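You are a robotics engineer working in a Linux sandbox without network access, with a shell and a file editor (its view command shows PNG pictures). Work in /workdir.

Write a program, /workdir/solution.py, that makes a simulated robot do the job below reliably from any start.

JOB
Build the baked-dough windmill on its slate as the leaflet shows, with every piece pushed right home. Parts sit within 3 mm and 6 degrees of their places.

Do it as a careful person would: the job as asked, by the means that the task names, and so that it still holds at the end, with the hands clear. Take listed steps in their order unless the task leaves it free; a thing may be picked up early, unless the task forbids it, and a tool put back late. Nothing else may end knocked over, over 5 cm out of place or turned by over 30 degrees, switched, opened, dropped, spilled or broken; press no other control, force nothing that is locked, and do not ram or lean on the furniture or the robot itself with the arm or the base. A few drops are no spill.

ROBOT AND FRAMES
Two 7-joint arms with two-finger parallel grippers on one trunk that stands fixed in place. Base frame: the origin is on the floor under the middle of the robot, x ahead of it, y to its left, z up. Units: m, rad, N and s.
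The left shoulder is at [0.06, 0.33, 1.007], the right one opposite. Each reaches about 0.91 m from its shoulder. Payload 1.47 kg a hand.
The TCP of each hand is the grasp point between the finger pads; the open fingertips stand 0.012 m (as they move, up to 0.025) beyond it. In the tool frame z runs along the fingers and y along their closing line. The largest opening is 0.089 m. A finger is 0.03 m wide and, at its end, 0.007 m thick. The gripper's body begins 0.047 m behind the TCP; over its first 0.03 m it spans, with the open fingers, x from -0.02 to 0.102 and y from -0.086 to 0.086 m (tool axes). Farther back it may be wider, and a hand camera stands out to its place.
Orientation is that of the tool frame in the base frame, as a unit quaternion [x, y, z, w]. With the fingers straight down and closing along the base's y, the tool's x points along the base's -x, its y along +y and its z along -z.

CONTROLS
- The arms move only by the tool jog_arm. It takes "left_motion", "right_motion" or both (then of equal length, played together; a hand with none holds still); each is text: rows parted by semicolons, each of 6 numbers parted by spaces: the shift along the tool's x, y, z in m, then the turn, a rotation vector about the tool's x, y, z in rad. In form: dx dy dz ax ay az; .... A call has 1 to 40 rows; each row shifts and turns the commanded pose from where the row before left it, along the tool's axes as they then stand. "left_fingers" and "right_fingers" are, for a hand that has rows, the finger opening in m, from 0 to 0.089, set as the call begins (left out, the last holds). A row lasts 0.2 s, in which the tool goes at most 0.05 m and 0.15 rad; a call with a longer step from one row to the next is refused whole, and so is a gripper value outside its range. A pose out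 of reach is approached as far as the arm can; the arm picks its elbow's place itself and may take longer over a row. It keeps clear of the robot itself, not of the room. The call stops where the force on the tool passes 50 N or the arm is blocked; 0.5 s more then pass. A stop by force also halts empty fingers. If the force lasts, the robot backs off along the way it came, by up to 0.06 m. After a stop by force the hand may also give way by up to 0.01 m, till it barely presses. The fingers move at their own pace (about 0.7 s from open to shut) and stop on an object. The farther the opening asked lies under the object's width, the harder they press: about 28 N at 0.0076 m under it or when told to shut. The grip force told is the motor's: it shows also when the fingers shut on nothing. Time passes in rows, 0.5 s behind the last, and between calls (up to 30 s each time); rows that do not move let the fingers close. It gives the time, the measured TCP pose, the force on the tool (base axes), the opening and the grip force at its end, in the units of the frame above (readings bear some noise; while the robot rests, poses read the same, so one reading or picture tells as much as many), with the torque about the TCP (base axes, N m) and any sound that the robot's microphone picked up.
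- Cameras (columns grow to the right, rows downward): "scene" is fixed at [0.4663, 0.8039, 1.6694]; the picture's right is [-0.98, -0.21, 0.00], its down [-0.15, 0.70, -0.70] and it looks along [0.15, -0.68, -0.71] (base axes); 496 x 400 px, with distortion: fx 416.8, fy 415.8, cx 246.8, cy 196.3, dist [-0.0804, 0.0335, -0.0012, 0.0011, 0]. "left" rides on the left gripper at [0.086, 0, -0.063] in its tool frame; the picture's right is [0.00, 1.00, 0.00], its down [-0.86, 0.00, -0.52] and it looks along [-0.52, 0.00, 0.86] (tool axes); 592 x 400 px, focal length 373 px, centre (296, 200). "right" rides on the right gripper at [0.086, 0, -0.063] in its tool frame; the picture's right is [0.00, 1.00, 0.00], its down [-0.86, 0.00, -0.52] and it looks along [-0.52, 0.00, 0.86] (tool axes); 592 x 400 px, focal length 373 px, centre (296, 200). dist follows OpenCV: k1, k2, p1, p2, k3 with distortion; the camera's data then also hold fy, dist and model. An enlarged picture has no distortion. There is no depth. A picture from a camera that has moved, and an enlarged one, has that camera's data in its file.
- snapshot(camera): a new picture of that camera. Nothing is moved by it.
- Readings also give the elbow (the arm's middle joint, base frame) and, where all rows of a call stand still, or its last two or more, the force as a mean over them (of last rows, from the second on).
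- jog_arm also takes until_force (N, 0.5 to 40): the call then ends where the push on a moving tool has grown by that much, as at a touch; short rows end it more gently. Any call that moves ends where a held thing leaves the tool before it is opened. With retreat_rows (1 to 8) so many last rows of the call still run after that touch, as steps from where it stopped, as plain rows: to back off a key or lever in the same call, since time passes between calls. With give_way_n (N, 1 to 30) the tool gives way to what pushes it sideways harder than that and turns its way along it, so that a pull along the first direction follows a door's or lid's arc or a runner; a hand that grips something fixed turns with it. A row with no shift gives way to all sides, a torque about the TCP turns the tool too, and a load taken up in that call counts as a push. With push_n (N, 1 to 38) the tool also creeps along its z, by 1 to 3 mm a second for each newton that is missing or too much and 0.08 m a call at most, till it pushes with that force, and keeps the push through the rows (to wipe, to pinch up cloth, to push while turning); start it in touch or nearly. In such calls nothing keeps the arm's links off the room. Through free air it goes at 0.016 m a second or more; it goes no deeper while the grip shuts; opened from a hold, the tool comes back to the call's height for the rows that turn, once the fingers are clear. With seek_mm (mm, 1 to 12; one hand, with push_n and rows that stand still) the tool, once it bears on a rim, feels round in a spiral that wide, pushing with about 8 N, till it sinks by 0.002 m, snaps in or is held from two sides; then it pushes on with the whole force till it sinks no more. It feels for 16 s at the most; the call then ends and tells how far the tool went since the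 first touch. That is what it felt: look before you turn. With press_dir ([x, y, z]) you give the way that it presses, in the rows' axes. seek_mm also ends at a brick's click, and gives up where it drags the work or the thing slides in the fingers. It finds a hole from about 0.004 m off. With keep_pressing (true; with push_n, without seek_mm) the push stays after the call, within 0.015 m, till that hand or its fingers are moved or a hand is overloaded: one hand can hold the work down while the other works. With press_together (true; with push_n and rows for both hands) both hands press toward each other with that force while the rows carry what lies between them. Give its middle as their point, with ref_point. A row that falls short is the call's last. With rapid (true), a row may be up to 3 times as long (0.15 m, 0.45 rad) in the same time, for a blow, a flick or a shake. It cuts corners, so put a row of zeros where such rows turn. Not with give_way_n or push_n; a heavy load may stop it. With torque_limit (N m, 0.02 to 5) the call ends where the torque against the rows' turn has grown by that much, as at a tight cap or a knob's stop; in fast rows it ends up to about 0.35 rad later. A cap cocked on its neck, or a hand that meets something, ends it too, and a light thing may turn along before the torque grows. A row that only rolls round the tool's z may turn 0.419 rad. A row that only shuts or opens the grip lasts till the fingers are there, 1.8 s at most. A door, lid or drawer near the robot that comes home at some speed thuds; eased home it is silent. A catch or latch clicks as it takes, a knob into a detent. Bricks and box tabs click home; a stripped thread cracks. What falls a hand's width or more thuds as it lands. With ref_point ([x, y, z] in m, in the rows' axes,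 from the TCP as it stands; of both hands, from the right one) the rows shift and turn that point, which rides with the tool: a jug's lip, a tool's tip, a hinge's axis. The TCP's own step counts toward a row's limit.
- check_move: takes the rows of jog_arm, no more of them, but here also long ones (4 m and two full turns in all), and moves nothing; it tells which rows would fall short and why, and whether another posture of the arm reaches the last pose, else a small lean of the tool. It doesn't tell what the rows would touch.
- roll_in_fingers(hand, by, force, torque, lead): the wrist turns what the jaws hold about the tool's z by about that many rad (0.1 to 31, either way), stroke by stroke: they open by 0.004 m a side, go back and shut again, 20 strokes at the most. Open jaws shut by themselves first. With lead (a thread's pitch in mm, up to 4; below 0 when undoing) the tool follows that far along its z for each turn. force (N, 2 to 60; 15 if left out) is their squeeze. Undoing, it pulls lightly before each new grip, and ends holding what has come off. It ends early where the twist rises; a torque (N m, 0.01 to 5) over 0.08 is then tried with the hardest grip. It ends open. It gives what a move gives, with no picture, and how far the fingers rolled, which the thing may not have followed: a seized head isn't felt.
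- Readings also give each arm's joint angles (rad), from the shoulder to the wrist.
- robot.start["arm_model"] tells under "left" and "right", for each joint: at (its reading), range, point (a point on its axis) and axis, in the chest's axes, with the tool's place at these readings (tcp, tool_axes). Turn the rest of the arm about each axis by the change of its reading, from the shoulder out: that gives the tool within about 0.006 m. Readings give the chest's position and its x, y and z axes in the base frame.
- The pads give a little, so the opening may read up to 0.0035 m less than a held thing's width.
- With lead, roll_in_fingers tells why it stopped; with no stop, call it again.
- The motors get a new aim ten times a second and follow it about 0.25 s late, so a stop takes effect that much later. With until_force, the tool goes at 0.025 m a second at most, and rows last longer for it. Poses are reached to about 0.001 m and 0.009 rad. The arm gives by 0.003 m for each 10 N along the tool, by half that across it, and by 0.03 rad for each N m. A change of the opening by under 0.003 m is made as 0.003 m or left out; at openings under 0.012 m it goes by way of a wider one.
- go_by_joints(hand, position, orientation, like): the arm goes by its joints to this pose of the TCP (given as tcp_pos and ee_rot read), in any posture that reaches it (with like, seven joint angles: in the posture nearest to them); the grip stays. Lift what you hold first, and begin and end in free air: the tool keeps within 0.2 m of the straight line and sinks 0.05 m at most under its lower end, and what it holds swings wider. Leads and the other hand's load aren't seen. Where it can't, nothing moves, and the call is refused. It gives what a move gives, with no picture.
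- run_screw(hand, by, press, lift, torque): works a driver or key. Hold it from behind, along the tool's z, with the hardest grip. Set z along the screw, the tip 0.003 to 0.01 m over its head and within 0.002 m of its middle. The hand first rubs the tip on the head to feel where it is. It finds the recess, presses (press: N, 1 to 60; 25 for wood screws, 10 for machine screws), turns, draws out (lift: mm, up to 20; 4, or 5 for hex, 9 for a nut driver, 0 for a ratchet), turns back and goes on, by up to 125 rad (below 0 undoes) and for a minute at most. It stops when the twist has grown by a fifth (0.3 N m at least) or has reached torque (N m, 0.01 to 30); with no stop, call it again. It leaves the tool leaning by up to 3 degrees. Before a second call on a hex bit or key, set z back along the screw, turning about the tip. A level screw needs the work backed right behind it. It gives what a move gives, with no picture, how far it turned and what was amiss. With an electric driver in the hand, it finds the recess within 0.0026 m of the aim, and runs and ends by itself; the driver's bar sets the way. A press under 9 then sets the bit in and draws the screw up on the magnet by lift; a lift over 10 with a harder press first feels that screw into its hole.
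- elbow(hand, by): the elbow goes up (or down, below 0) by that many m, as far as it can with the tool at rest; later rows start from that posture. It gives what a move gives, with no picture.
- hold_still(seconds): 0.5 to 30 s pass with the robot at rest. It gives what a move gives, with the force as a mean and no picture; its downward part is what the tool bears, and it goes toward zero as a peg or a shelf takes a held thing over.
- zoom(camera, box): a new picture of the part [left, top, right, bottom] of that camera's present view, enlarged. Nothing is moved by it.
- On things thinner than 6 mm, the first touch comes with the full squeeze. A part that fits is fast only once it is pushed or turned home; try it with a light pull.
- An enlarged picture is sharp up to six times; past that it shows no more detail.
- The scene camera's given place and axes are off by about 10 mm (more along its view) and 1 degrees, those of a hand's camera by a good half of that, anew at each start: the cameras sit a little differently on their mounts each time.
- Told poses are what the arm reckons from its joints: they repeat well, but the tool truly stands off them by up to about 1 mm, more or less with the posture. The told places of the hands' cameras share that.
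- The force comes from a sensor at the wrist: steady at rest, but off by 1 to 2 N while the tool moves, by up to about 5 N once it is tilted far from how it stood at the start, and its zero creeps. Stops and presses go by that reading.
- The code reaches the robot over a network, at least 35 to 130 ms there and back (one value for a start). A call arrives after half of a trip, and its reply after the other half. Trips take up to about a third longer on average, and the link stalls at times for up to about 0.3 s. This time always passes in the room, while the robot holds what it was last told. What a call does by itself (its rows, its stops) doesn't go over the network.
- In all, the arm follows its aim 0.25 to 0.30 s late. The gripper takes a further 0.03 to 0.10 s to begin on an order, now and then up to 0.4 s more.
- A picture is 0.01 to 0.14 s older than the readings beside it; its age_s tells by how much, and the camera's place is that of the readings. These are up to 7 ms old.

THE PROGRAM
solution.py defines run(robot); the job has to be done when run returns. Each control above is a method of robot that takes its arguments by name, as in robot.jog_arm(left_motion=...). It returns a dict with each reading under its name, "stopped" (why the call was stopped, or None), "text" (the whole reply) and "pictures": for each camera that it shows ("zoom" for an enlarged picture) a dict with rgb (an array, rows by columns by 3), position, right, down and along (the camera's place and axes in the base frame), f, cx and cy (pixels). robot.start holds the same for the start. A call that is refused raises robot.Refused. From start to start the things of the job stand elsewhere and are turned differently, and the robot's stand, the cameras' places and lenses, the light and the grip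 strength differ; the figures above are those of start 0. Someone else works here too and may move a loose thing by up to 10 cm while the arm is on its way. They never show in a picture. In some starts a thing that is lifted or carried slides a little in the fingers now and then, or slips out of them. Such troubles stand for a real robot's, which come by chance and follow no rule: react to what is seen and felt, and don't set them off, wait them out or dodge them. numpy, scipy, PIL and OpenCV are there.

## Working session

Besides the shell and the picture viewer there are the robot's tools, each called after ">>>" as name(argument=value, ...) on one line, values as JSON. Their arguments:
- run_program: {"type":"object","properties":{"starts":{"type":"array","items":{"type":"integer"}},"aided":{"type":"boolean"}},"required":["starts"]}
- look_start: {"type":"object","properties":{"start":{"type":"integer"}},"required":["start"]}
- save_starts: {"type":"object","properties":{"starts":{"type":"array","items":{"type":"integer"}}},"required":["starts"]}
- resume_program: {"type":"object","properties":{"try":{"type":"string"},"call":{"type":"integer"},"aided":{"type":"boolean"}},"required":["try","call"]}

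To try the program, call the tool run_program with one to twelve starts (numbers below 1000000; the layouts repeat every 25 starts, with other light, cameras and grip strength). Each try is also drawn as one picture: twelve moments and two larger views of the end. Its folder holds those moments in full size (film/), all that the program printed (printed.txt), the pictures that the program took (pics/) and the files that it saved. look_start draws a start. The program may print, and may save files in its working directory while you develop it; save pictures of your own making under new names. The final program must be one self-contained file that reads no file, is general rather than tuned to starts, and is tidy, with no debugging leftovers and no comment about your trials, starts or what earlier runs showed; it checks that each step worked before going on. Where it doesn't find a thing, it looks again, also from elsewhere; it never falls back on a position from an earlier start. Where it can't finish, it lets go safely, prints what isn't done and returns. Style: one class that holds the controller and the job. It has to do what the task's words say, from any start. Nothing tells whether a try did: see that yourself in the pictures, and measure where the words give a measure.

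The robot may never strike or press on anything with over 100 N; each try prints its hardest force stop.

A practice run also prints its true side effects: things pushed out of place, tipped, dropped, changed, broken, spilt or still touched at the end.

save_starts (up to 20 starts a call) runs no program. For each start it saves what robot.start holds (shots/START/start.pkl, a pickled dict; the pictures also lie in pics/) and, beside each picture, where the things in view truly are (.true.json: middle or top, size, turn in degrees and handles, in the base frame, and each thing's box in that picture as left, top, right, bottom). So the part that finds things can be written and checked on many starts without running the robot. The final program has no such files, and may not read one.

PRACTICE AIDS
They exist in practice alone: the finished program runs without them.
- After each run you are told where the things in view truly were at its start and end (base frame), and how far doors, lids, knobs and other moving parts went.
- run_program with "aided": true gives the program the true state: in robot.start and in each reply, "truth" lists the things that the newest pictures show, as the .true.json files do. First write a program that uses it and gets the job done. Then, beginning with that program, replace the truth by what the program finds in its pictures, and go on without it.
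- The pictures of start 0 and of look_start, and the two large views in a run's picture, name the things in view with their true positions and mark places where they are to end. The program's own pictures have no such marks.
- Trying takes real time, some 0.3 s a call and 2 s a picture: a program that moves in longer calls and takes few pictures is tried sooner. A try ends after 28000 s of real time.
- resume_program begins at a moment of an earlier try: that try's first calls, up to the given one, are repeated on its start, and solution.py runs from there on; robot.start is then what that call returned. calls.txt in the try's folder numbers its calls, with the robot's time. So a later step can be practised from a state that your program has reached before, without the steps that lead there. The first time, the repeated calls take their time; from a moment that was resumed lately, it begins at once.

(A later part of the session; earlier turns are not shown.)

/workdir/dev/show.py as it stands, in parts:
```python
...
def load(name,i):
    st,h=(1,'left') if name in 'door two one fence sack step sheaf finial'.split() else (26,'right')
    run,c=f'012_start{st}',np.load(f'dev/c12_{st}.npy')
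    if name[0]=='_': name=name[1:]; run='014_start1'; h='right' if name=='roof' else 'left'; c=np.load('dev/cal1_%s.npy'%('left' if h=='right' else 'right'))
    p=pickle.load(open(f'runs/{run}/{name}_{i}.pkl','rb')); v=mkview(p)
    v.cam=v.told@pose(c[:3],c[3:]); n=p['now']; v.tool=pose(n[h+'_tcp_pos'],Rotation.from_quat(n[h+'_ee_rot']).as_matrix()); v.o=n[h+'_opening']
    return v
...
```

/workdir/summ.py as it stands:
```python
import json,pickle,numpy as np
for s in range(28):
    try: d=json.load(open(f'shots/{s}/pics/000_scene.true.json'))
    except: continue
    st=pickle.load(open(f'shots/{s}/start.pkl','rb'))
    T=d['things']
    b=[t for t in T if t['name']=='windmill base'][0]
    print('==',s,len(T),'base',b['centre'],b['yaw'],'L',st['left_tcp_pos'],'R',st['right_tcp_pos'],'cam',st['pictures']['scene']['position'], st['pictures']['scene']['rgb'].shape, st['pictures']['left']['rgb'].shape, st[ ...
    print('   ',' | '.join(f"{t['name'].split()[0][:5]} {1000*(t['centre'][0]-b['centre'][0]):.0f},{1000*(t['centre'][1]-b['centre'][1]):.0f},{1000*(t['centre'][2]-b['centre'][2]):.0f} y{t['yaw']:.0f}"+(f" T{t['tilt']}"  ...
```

View /workdir/dev/v.png

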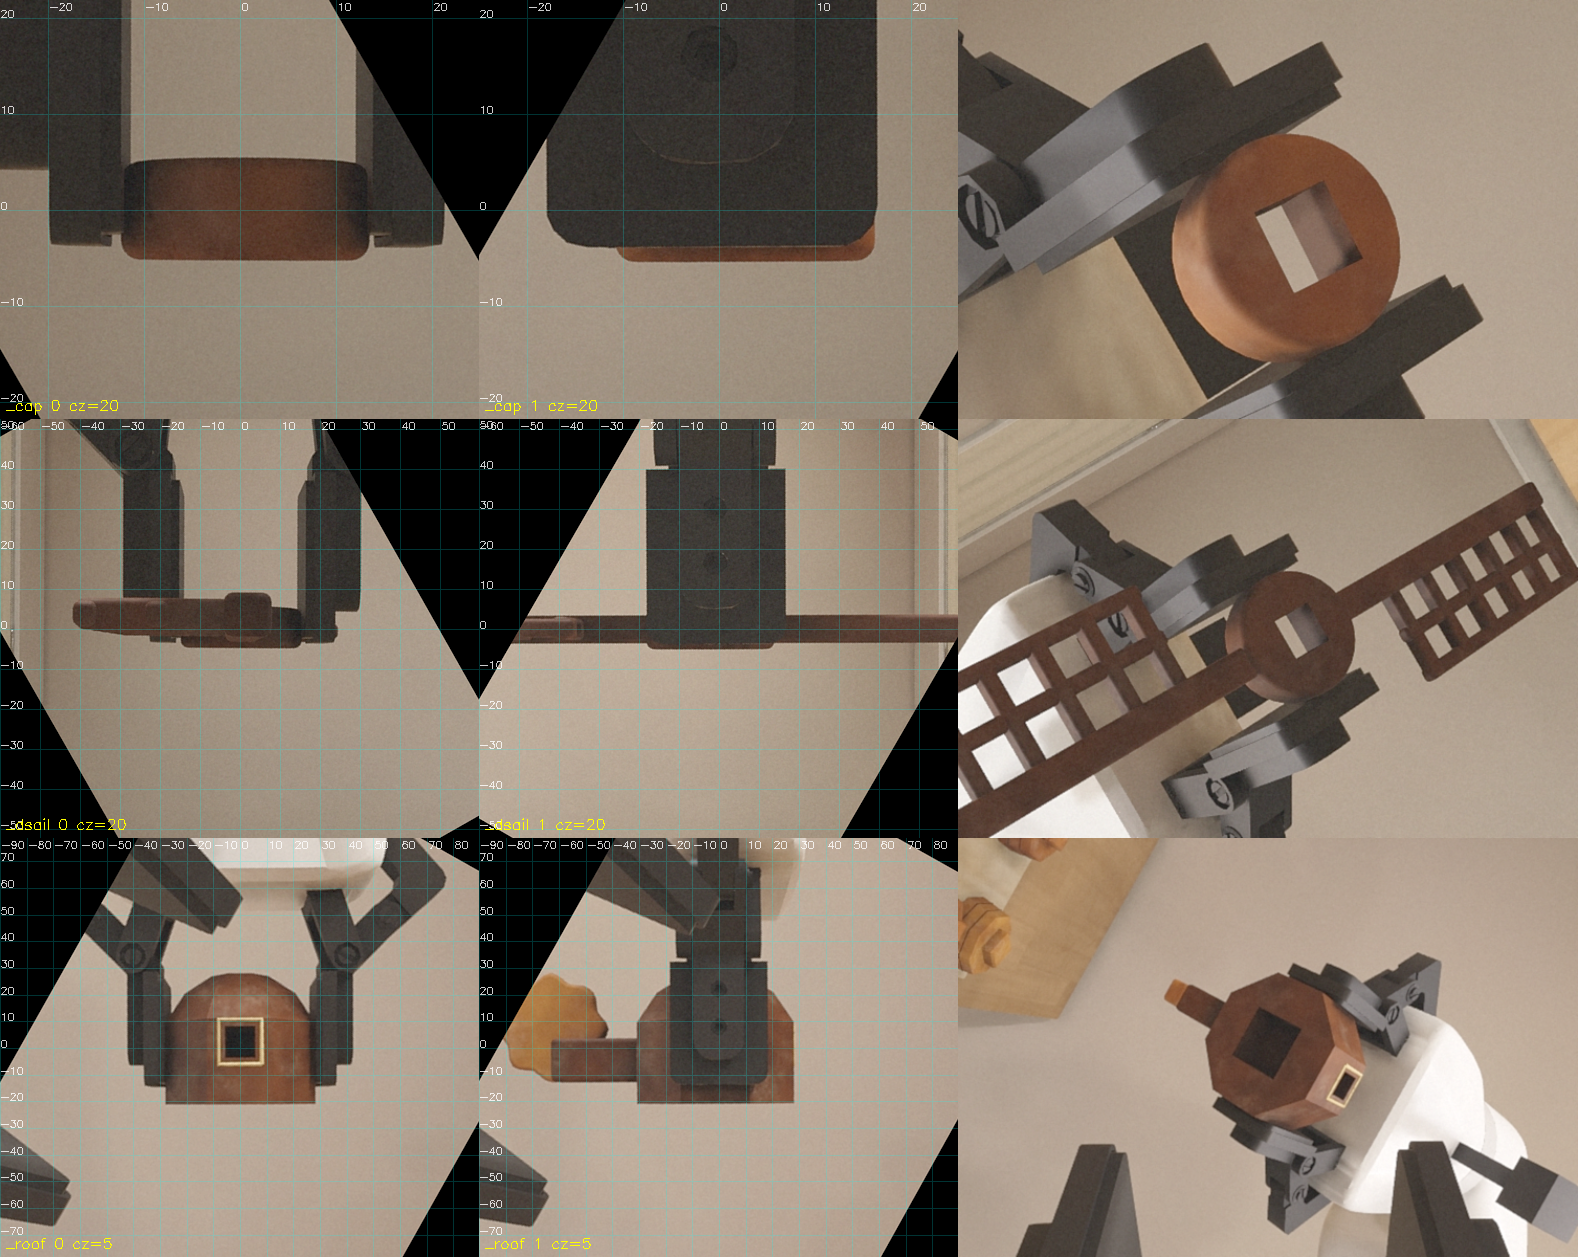

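```bash
cd /workdir
python summ.py 2>/dev/null | head -30; python - <<'E'
import json,glob
seen={}
for f in glob.glob('shots/*/pics/*.true.json')+glob.glob('shots/*/*.true.json'):
    d=json.load(open(f)); d=d if isinstance(d,list) else d.get('things',d)
    for t in d:
        if isinstance(t,dict): seen.setdefault(t['name'],t)
for k,t in seen.items(): print(k,t.get('size'),t.get('centre',t.get('middle')),t.get('foot_top_z'))
E
```

```text
== 0 16 base [0.76, -0.08, 0.763] -90.0 L [0.4588, 0.6578, 1.0171] R [0.4071, -0.2204, 1.053] cam [0.4663 0.8039 1.6694] (400, 496, 3) (400, 592, 3) 373.3
    door -188,345,24 y-90 | two-w -136,345,24 y-90 | one-w -84,345,24 y-90 | picke -136,235,15 y-90 | littl -178,137,10 y-37 | one-w -32,345,24 y-90 | picke -84,235,15 y-90 | littl -127,52,10 y170 | doors -239,446,-13 y-7 T90 | wheat -32,208,29 y-90 | galle -60,-220,2 y-90 | large -40,-355,9 y-90 | mediu -155,-365,9 y-90 | small -185,-272,9 y-90 | dark -185,-159,13 y0
== 1 16 base [0.61, 0.02, 0.763] -90.0 L [0.4103, 0.2155, 1.0681] R [0.453, -0.0968, 1.015] cam [ 0.1058 -0.6472  1.3959] (400, 496, 3) (400, 592, 3) 373.3
    door -188,345,24 y-90 | two-w -136,345,24 y-90 | one-w -84,345,24 y-90 | picke -136,235,15 y-90 | littl -131,119,10 y-146 | one-w -32,345,24 y-90 | picke -84,235,15 y-90 | littl -155,49,10 y118 | doors -220,414,0 y-173 | wheat -32,208,29 y-90 | galle -60,-220,2 y-90 | large -68,-356,9 y89 | mediu -185,-365,9 y-120 | small -185,-272,9 y-90 | dark -167,-175,13 y-177
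== 2 16 base [0.61, 0.02, 0.763] -90.0 L [0.393, 0.2436, 1.101] R [0.4944, -0.0942, 1.0199] cam [ 0.2822 -0.1025  1.8501] (400, 496, 3) (400, 592, 3) 373.3
    door -188,345,24 y-90 | two-w -136,345,24 y-90 | one-w -84,345,24 y-90 | picke -136,235,15 y-90 | littl -211,135,10 y44 | one-w -32,345,24 y-90 | picke -84,235,15 y-90 | littl -135,57,10 y-135 | doors -255,177,-13 y111 T90 | wheat -32,208,29 y-90 | galle -60,-220,2 y-90 | large -40,-355,9 y-90 | mediu -197,-356,9 y-23 | small -185,-272,9 y-90 | dark -191,-168,13 y-132
== 3 16 base [0.76, 0.02, 0.763] -90.0 L [0.3962, 0.2396, 1.1034] R [0.3771, -0.105, 1.0958] cam [ 0.3711 -0.5196  1.6429] (400, 496, 3) (400, 592, 3) 373.3
    door -188,345,24 y-90 | two-w -136,345,24 y-90 | one-w -84,345,24 y-90 | picke -136,235,15 y-90 | littl -205,152,10 y-117 | one-w -32,345,24 y-90 | picke -84,235,15 y-90 | littl -129,49,10 y-18 | doors -190,235,5 y-90 | wheat -32,208,29 y-90 | galle -60,-220,2 y-90 | large -40,-355,9 y-90 | mediu -170,-358,9 y-16 | small -185,-272,9 y-90 | dark -185,-159,13 y0
== 4 16 base [0.76, 0.07, 0.763] -90.0 L [0.3956, 0.2399, 1.1035] R [0.4954, -0.1053, 1.0281] cam [0.5773 0.7442 1.4969] (400, 496, 3) (400, 592, 3) 373.3
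    door -188,345,24 y-90 | two-w -136,345,24 y-90 | one-w -84,345,24 y-90 | picke -136,235,15 y-90 | littl -185,128,10 y-90 | one-w -32,345,24 y-90 | picke -84,235,15 y-90 | littl -154,77,10 y-25 | doors -253,203,-14 y-79 T43 | wheat -32,208,29 y-90 | galle -60,-220,2 y-90 | large -24,-356,9 y73 | mediu -222,-345,9 y178 | small -185,-272,9 y-90 | dark -185,-159,13 y0
== 5 16 base [0.66, -0.03, 0.763] -90.0 L [0.4302, 0.1704, 1.0128] R [0.4277, -0.1763, 1.0365] cam [0.0947 0.9172 1.7209] (400, 496, 3) (400, 592, 3) 373.3
    door -188,345,24 y-90 | two-w -136,345,24 y-90 | one-w -84,345,24 y-90 | picke -136,235,15 y-90 | littl -155,152,10 y-57 | one-w -32,345,24 y-90 | picke -84,235,15 y-90 | littl -140,44,10 y-78 | doors -223,456,-13 y-7 T90 | wheat -32,208,29 y-90 | galle -48,-245,2 y-91 | large -94,-383,9 y111 | mediu -207,-359,9 y-96 | small -200,-263,9 y20 | dark -198,-158,13 y175
== 6 16 base [0.66, 0.02, 0.763] -90.0 L [0.4034, 0.2258, 1.0533] R [0.4522, -0.101, 1.02] cam [ 0.4997 -0.6133  1.5856] (400, 496, 3) (400, 592, 3) 373.3
    door -188,345,24 y-90 | two-w -136,345,24 y-90 | one-w -84,345,24 y-90 | picke -136,235,15 y-90 | littl -220,66,10 y-76 | one-w -32,345,24 y-90 | picke -84,235,15 y-90 | littl -139,58,10 y-49 | doors -242,182,-13 y-92 T90 | wheat -25,168,25 y-33 | galle -54,-237,2 y-5 | large -40,-355,9 y-90 | mediu -215,-358,9 y60 | small -185,-272,9 y-90 | dark -185,-159,13 y0
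== 7 16 base [0.683, 0.057, 0.763] 91.0 L [0.4667, 0.2749, 1.0327] R [0.4481, -0.1151, 1.0286] cam [-0.0439  1.1936  1.1164] (400, 496, 3) (400, 592, 3) 373.3
    door -211,308,24 y-90 | two-w -159,308,24 y-90 | one-w -107,308,24 y-90 | picke -159,198,15 y-90 | littl -235,112,10 y5 | one-w -55,308,24 y-90 | picke -107,198,15 y-90 | littl -159,2,10 y111 | doors -279,310,-13 y79 T90 | wheat -152,127,25 y-113 | galle -65,-276,2 y179 | large -53,-417,9 y70 | mediu -224,-411,9 y44 | small -208,-309,9 y-90 | dark -213,-209,13 y-45
== 8 16 base [0.56, 0.07, 0.763] -90.0 L [0.4889, 0.3967, 1.0109] R [0.5004, -0.0479, 1.0324] cam [-0.0191  0.6785  1.4   ] (400, 496, 3) (400, 592, 3) 373.3
    door -188,345,24 y-90 | two-w -136,345,24 y-90 | one-w -84,345,24 y-90 | picke -136,235,15 y-90 | littl -224,156,10 y-5 | one-w -32,345,24 y-90 | picke -84,235,15 y-90 | littl -217,59,10 y82 | doors -190,235,5 y-90 | wheat -157,100,25 y97 | galle -60,-220,2 y-90 | large -39,-366,9 y9 | mediu -190,-357,9 y-135 | small -185,-272,9 y-90 | dark -200,-156,13 y-86
== 9 16 base [0.61, 0.07, 0.763] -90.0 L [0.4248, 0.3298, 1.0992] R [0.3827, -0.0854, 1.0874] cam [ 0.3723 -0.5754  1.5709] (400, 496, 3) (400, 592, 3) 373.3
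    door -188,345,24 y-90 | two-w -136,345,24 y-90 | one-w -84,345,24 y-90 | picke -136,235,15 y-90 | littl -212,115,10 y16 | one-w -32,345,24 y-90 | picke -84,235,15 y-90 | littl -155,69,10 y-58 | doors -245,167,-8 y-136 T74 | wheat -32,208,29 y-90 | galle -60,-220,2 y-90 | large -52,-372,9 y148 | mediu -215,-345,9 y178 | small -210,-260,9 y175 | dark -185,-159,13 y0
== 10 16 base [0.71, 0.07, 0.763] -90.0 L [0.4094, 0.2159, 1.0511] R [0.3702, -0.127, 1.1016] cam [ 0.4535 -0.499   1.71  ] (400, 496, 3) (400, 592, 3) 373.3
    door -188,345,24 y-90 | two-w -136,345,24 y-90 | one-w -84,345,24 y-90 | picke -136,235,15 y-90 | littl -142,102,10 y-43 | one-w -32,345,24 y-90 | picke -84,235,15 y-90 | littl -202,80,10 y167 | doors -245,200,-13 y-89 T90 | wheat -32,208,29 y-90 | galle -60,-220,2 y-90 | large -109,-378,9 y-96 | mediu -213,-379,9 y60 | small -185,-272,9 y-90 | dark -185,-159,13 y0
== 11 16 base [0.66, 0.07, 0.763] -90.0 L [0.4195, 0.3015, 1.0626] R [0.4444, -0.1291, 1.0321] cam [0.3443 0.8416 1.3715] (400, 496, 3) (400, 592, 3) 373.3
    door -188,345,24 y-90 | two-w -136,345,24 y-90 | one-w -84,345,24 y-90 | picke -136,235,15 y-90 | littl -208,117,10 y-139 | one-w -32,345,24 y-90 | picke -84,235,15 y-90 | littl -185,66,10 y-90 | doors -243,377,-13 y-86 T90 | wheat -69,165,25 y77 | galle -60,-220,2 y-90 | large -73,-346,9 y177 | mediu -155,-365,9 y-90 | small -185,-272,9 y-90 | dark -185,-159,13 y0
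== 12 16 base [0.76, -0.03, 0.763] -90.0 L [0.351, 0.6052, 1.0298] R [0.4797, -0.2344, 1.008] cam [0.1602 0.6928 1.6321] (400, 496, 3) (400, 592, 3) 373.3
    door -188,345,24 y-90 | two-w -136,345,24 y-90 | one-w -84,345,24 y-90 | picke -136,235,15 y-90 | littl -199,106,10 y-63 | one-w -32,345,24 y-90 | picke -84,235,15 y-90 | littl -149,9,10 y157 | wheat -32,208,29 y-90 | galle -60,-220,2 y-90 | large -70,-384,9 y26 | mediu -210,-378,9 y59 | small -185,-272,9 y-90 | dark -203,-161,13 y105 | finia -32,264,11 y-90
== 13 16 base [0.66, -0.03, 0.763] -90.0 L [0.4232, 0.187, 1.0684] R [0.4395, -0.1427, 0.9974] cam [ 0.5306 -0.6971  1.6648] (400, 496, 3) (400, 592, 3) 373.3
    door -188,345,24 y-90 | two-w -136,345,24 y-90 | one-w -84,345,24 y-90 | picke -136,235,15 y-90 | littl -218,133,10 y-149 | one-w -32,345,24 y-90 | picke -84,235,15 y-90 | littl -126,38,10 y-162 | doors -193,419,0 y126 | wheat -30,169,25 y92 | galle -60,-220,2 y-90 | large -24,-360,9 y168 | mediu -122,-372,9 y-96 | small -185,-272,9 y-90 | dark -185,-159,13 y0
== 14 16 base [0.76, 0.02, 0.763] -90.0 L [0.3302, 0.6254, 1.0048] R [0.4514, -0.1988, 1.0815] cam [0.2455 0.8208 1.5967] (400, 496, 3) (400, 592, 3) 373.3
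    door -188,345,24 y-90 | two-w -136,345,24 y-90 | one-w -84,345,24 y-90 | picke -136,235,15 y-90 | littl -185,128,10 y-90 | one-w -32,345,24 y-90 | picke -84,235,15 y-90 | littl -208,63,10 y111 | doors -259,113,-13 y91 T90 | wheat -65,165,25 y-173 | galle -60,-220,2 y-90 | large -40,-355,9 y-90 | mediu -184,-365,9 y-132 | small -185,-272,9 y-90 | dark -185,-159,13 y0
windmill base [0.25, 0.19, 0.022] [0.76, 0.02, 0.763] [0.752, 0.774]
door wall [0.08, 0.008, 0.061] [0.572, 0.365, 0.787] [0.757, 0.818]
two-window wall [0.08, 0.008, 0.061] [0.624, 0.365, 0.787] [0.757, 0.818]
one-window wall [0.063, 0.008, 0.061] [0.676, 0.365, 0.787] [0.757, 0.818]
picket fence [0.062, 0.008, 0.043] [0.624, 0.255, 0.778] [0.757, 0.8]
little flour sack [0.03, 0.03, 0.043] [0.555, 0.172, 0.773] [0.752, 0.795]
doorstep [0.036, 0.02, 0.023] [0.57, 0.255, 0.768] [0.757, 0.78]
wheat sheaf [0.04, 0.04, 0.073] [0.728, 0.228, 0.792] [0.756, 0.829]
gallery deck [0.12, 0.12, 0.027] [0.7, -0.2, 0.765] [0.752, 0.779]
large tower storey [0.072, 0.072, 0.041] [0.72, -0.335, 0.772] [0.752, 0.793]
medium tower storey [0.064, 0.064, 0.041] [0.59, -0.338, 0.772] [0.752, 0.793]
small tower storey [0.056, 0.056, 0.041] [0.575, -0.252, 0.772] [0.752, 0.793]
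dark windmill roof [0.056, 0.108, 0.048] [0.575, -0.139, 0.776] [0.752, 0.8]
finial [0.017, 0.017, 0.036] [0.728, 0.234, 0.774] [0.756, 0.792]
```

```bash
cd /workdir && python - <<'E'
import pickle,numpy as np
s=pickle.load(open('shots/0/start.pkl','rb')); print(np.round(s['arm_model']['left']['range'],2).tolist()); print([k for k in s])
import cv2
ims=[]
for st in (0,7,18,23):
    r=[pickle.load(open(f'runs/011_start{st}/{n}.pkl','rb'))['rgb'] for n in ('wide','fin_left0','fin_right1')]
    ims.append(np.hstack([cv2.resize(i,(592,400)) for i in r]))
cv2.imwrite('dev/v.png',np.vstack(ims[:3])[...,::-1])
E
```

```text
[[-3.05, 3.05], [-2.02, 2.06], [-3.05, 3.05], [-0.05, 3.16], [-3.05, 3.05], [-1.66, 3.11], [-3.05, 3.05]]
['stopped', 'text', 'time_s', 'left_tcp_pos', 'left_ee_rot', 'left_force', 'left_moment', 'left_opening', 'left_finger_force', 'left_joint angles', 'left_elbow', 'right_tcp_pos', 'right_ee_rot', 'right_force', 'right_moment', 'right_opening', 'right_finger_force', 'right_joint angles', 'right_elbow', 'chest position', 'chest axes', 'pictures', 'arm_model']
```

View /workdir/dev/v.png

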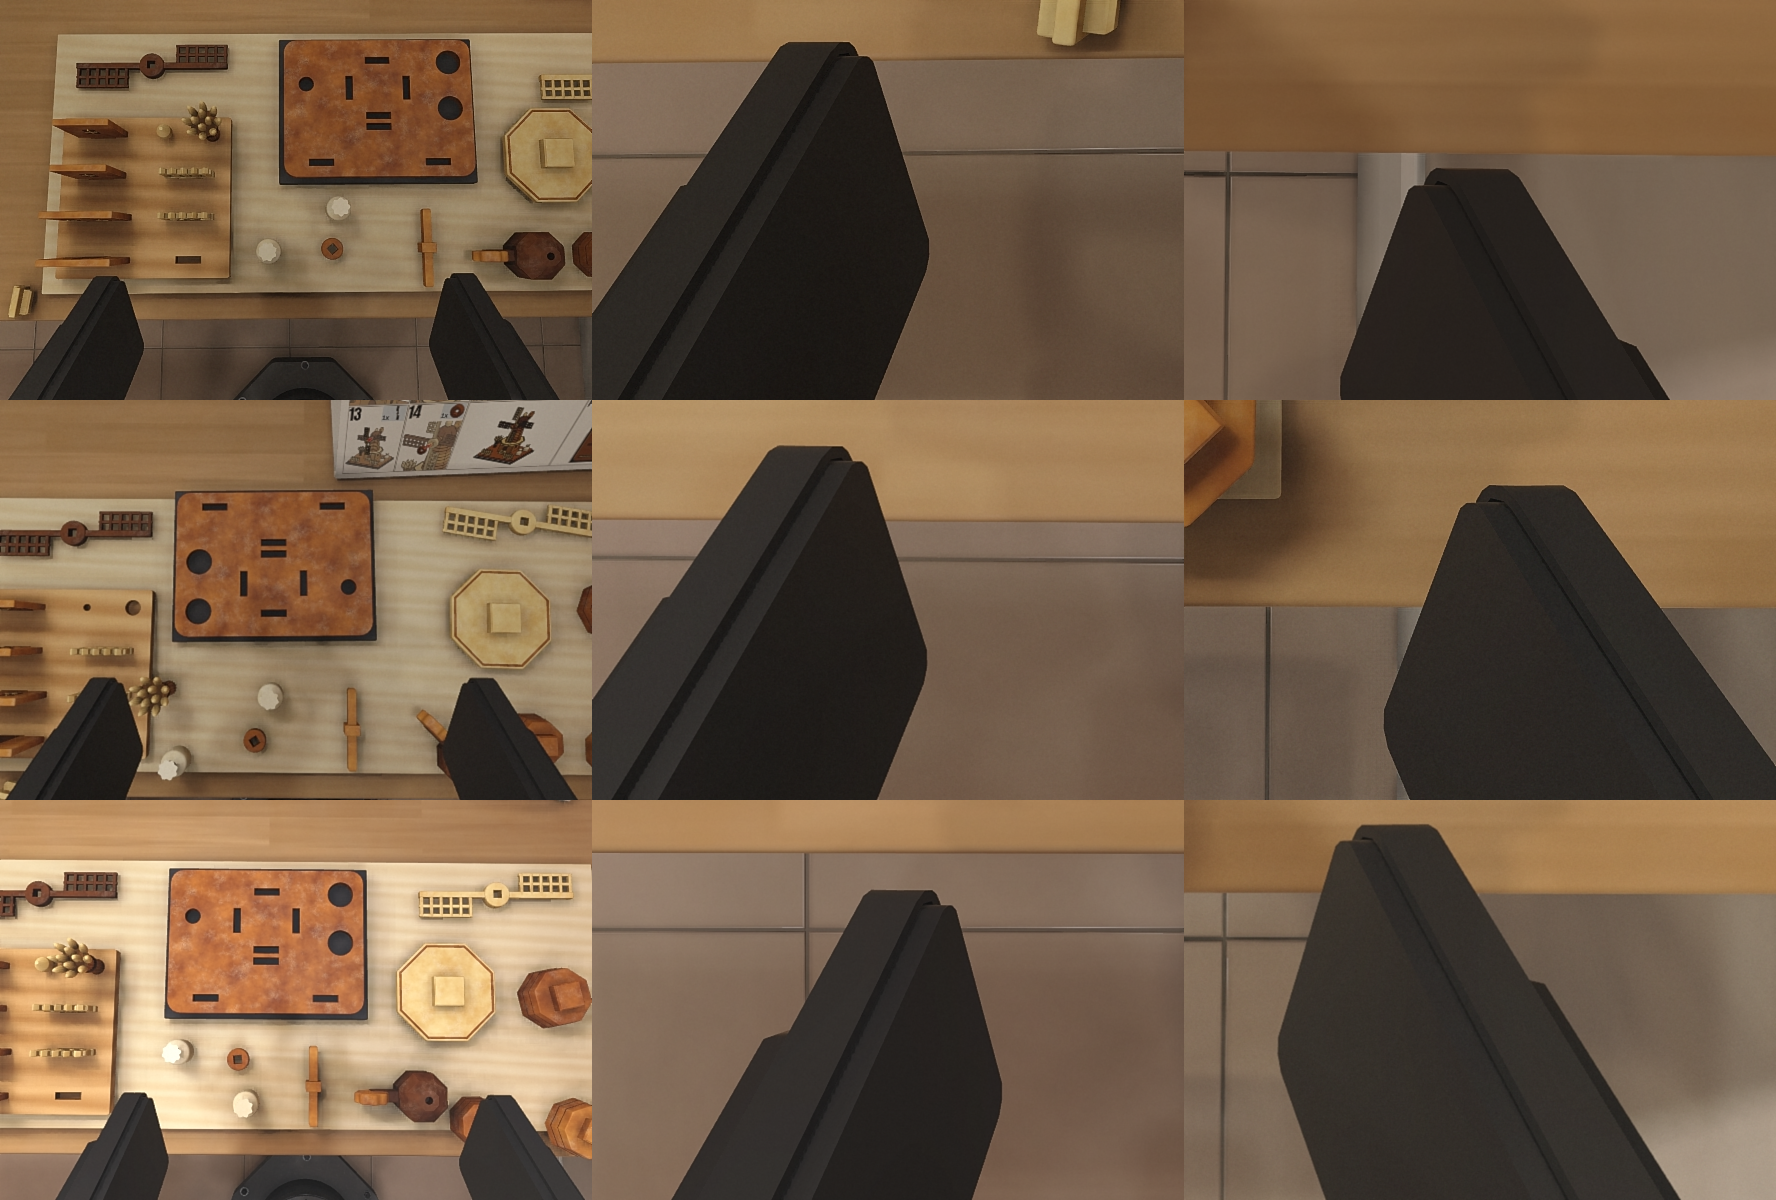

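```bash
cd /workdir && cat > dev/t.py <<'E'
import pickle,numpy as np,cv2,json,glob
ims=[]
for st in range(25):
    s=pickle.load(open(f'shots/{st}/start.pkl','rb')); p=s['pictures']['scene']
    t=json.load(open(glob.glob(f'shots/{st}/**/*scene*.true.json',recursive=True)[0])); t=t if isinstance(t,list) else t['things']
    d=[x for x in t if x['name']=='door wall']
    b=np.array(d[0]['centre'])+[.188,-.345,0] if d else np.array([x for x in t if x['name']=='windmill base'][0]['centre'])
    res=0.003; j,i=np.meshgrid(np.arange(340),np.arange(240))
    P=np.stack([b[0]+0.42-i*res,b[1]+0.5-j*res,np.full(i.shape,0.742)],-1)
    R=np.array([p['right'],p['down'],p['along']]); Q=(P-p['position'])@R.T; x=Q[...,:2]/Q[...,2:]; r2=(x**2).sum(-1,keepdims=True); k=p.get('dist',[0,0])
    x=x*(1+k[0]*r2+k[1]*r2**2); uv=(x*p['f']+[p['cx'],p['cy']]).astype(np.float32)
    im=cv2.remap(p['rgb'],uv[...,0],uv[...,1],1); cv2.putText(im,f'{st} {b[0]:.2f} {b[1]:.2f}',(2,12),0,.45,(0,255,255),1); ims.append(im)
cv2.imwrite('dev/v.png',np.vstack([np.hstack(ims[i*5:i*5+5]) for i in range(5)])[...,::-1])
E
python dev/t.py
```

```text
(no output)
```

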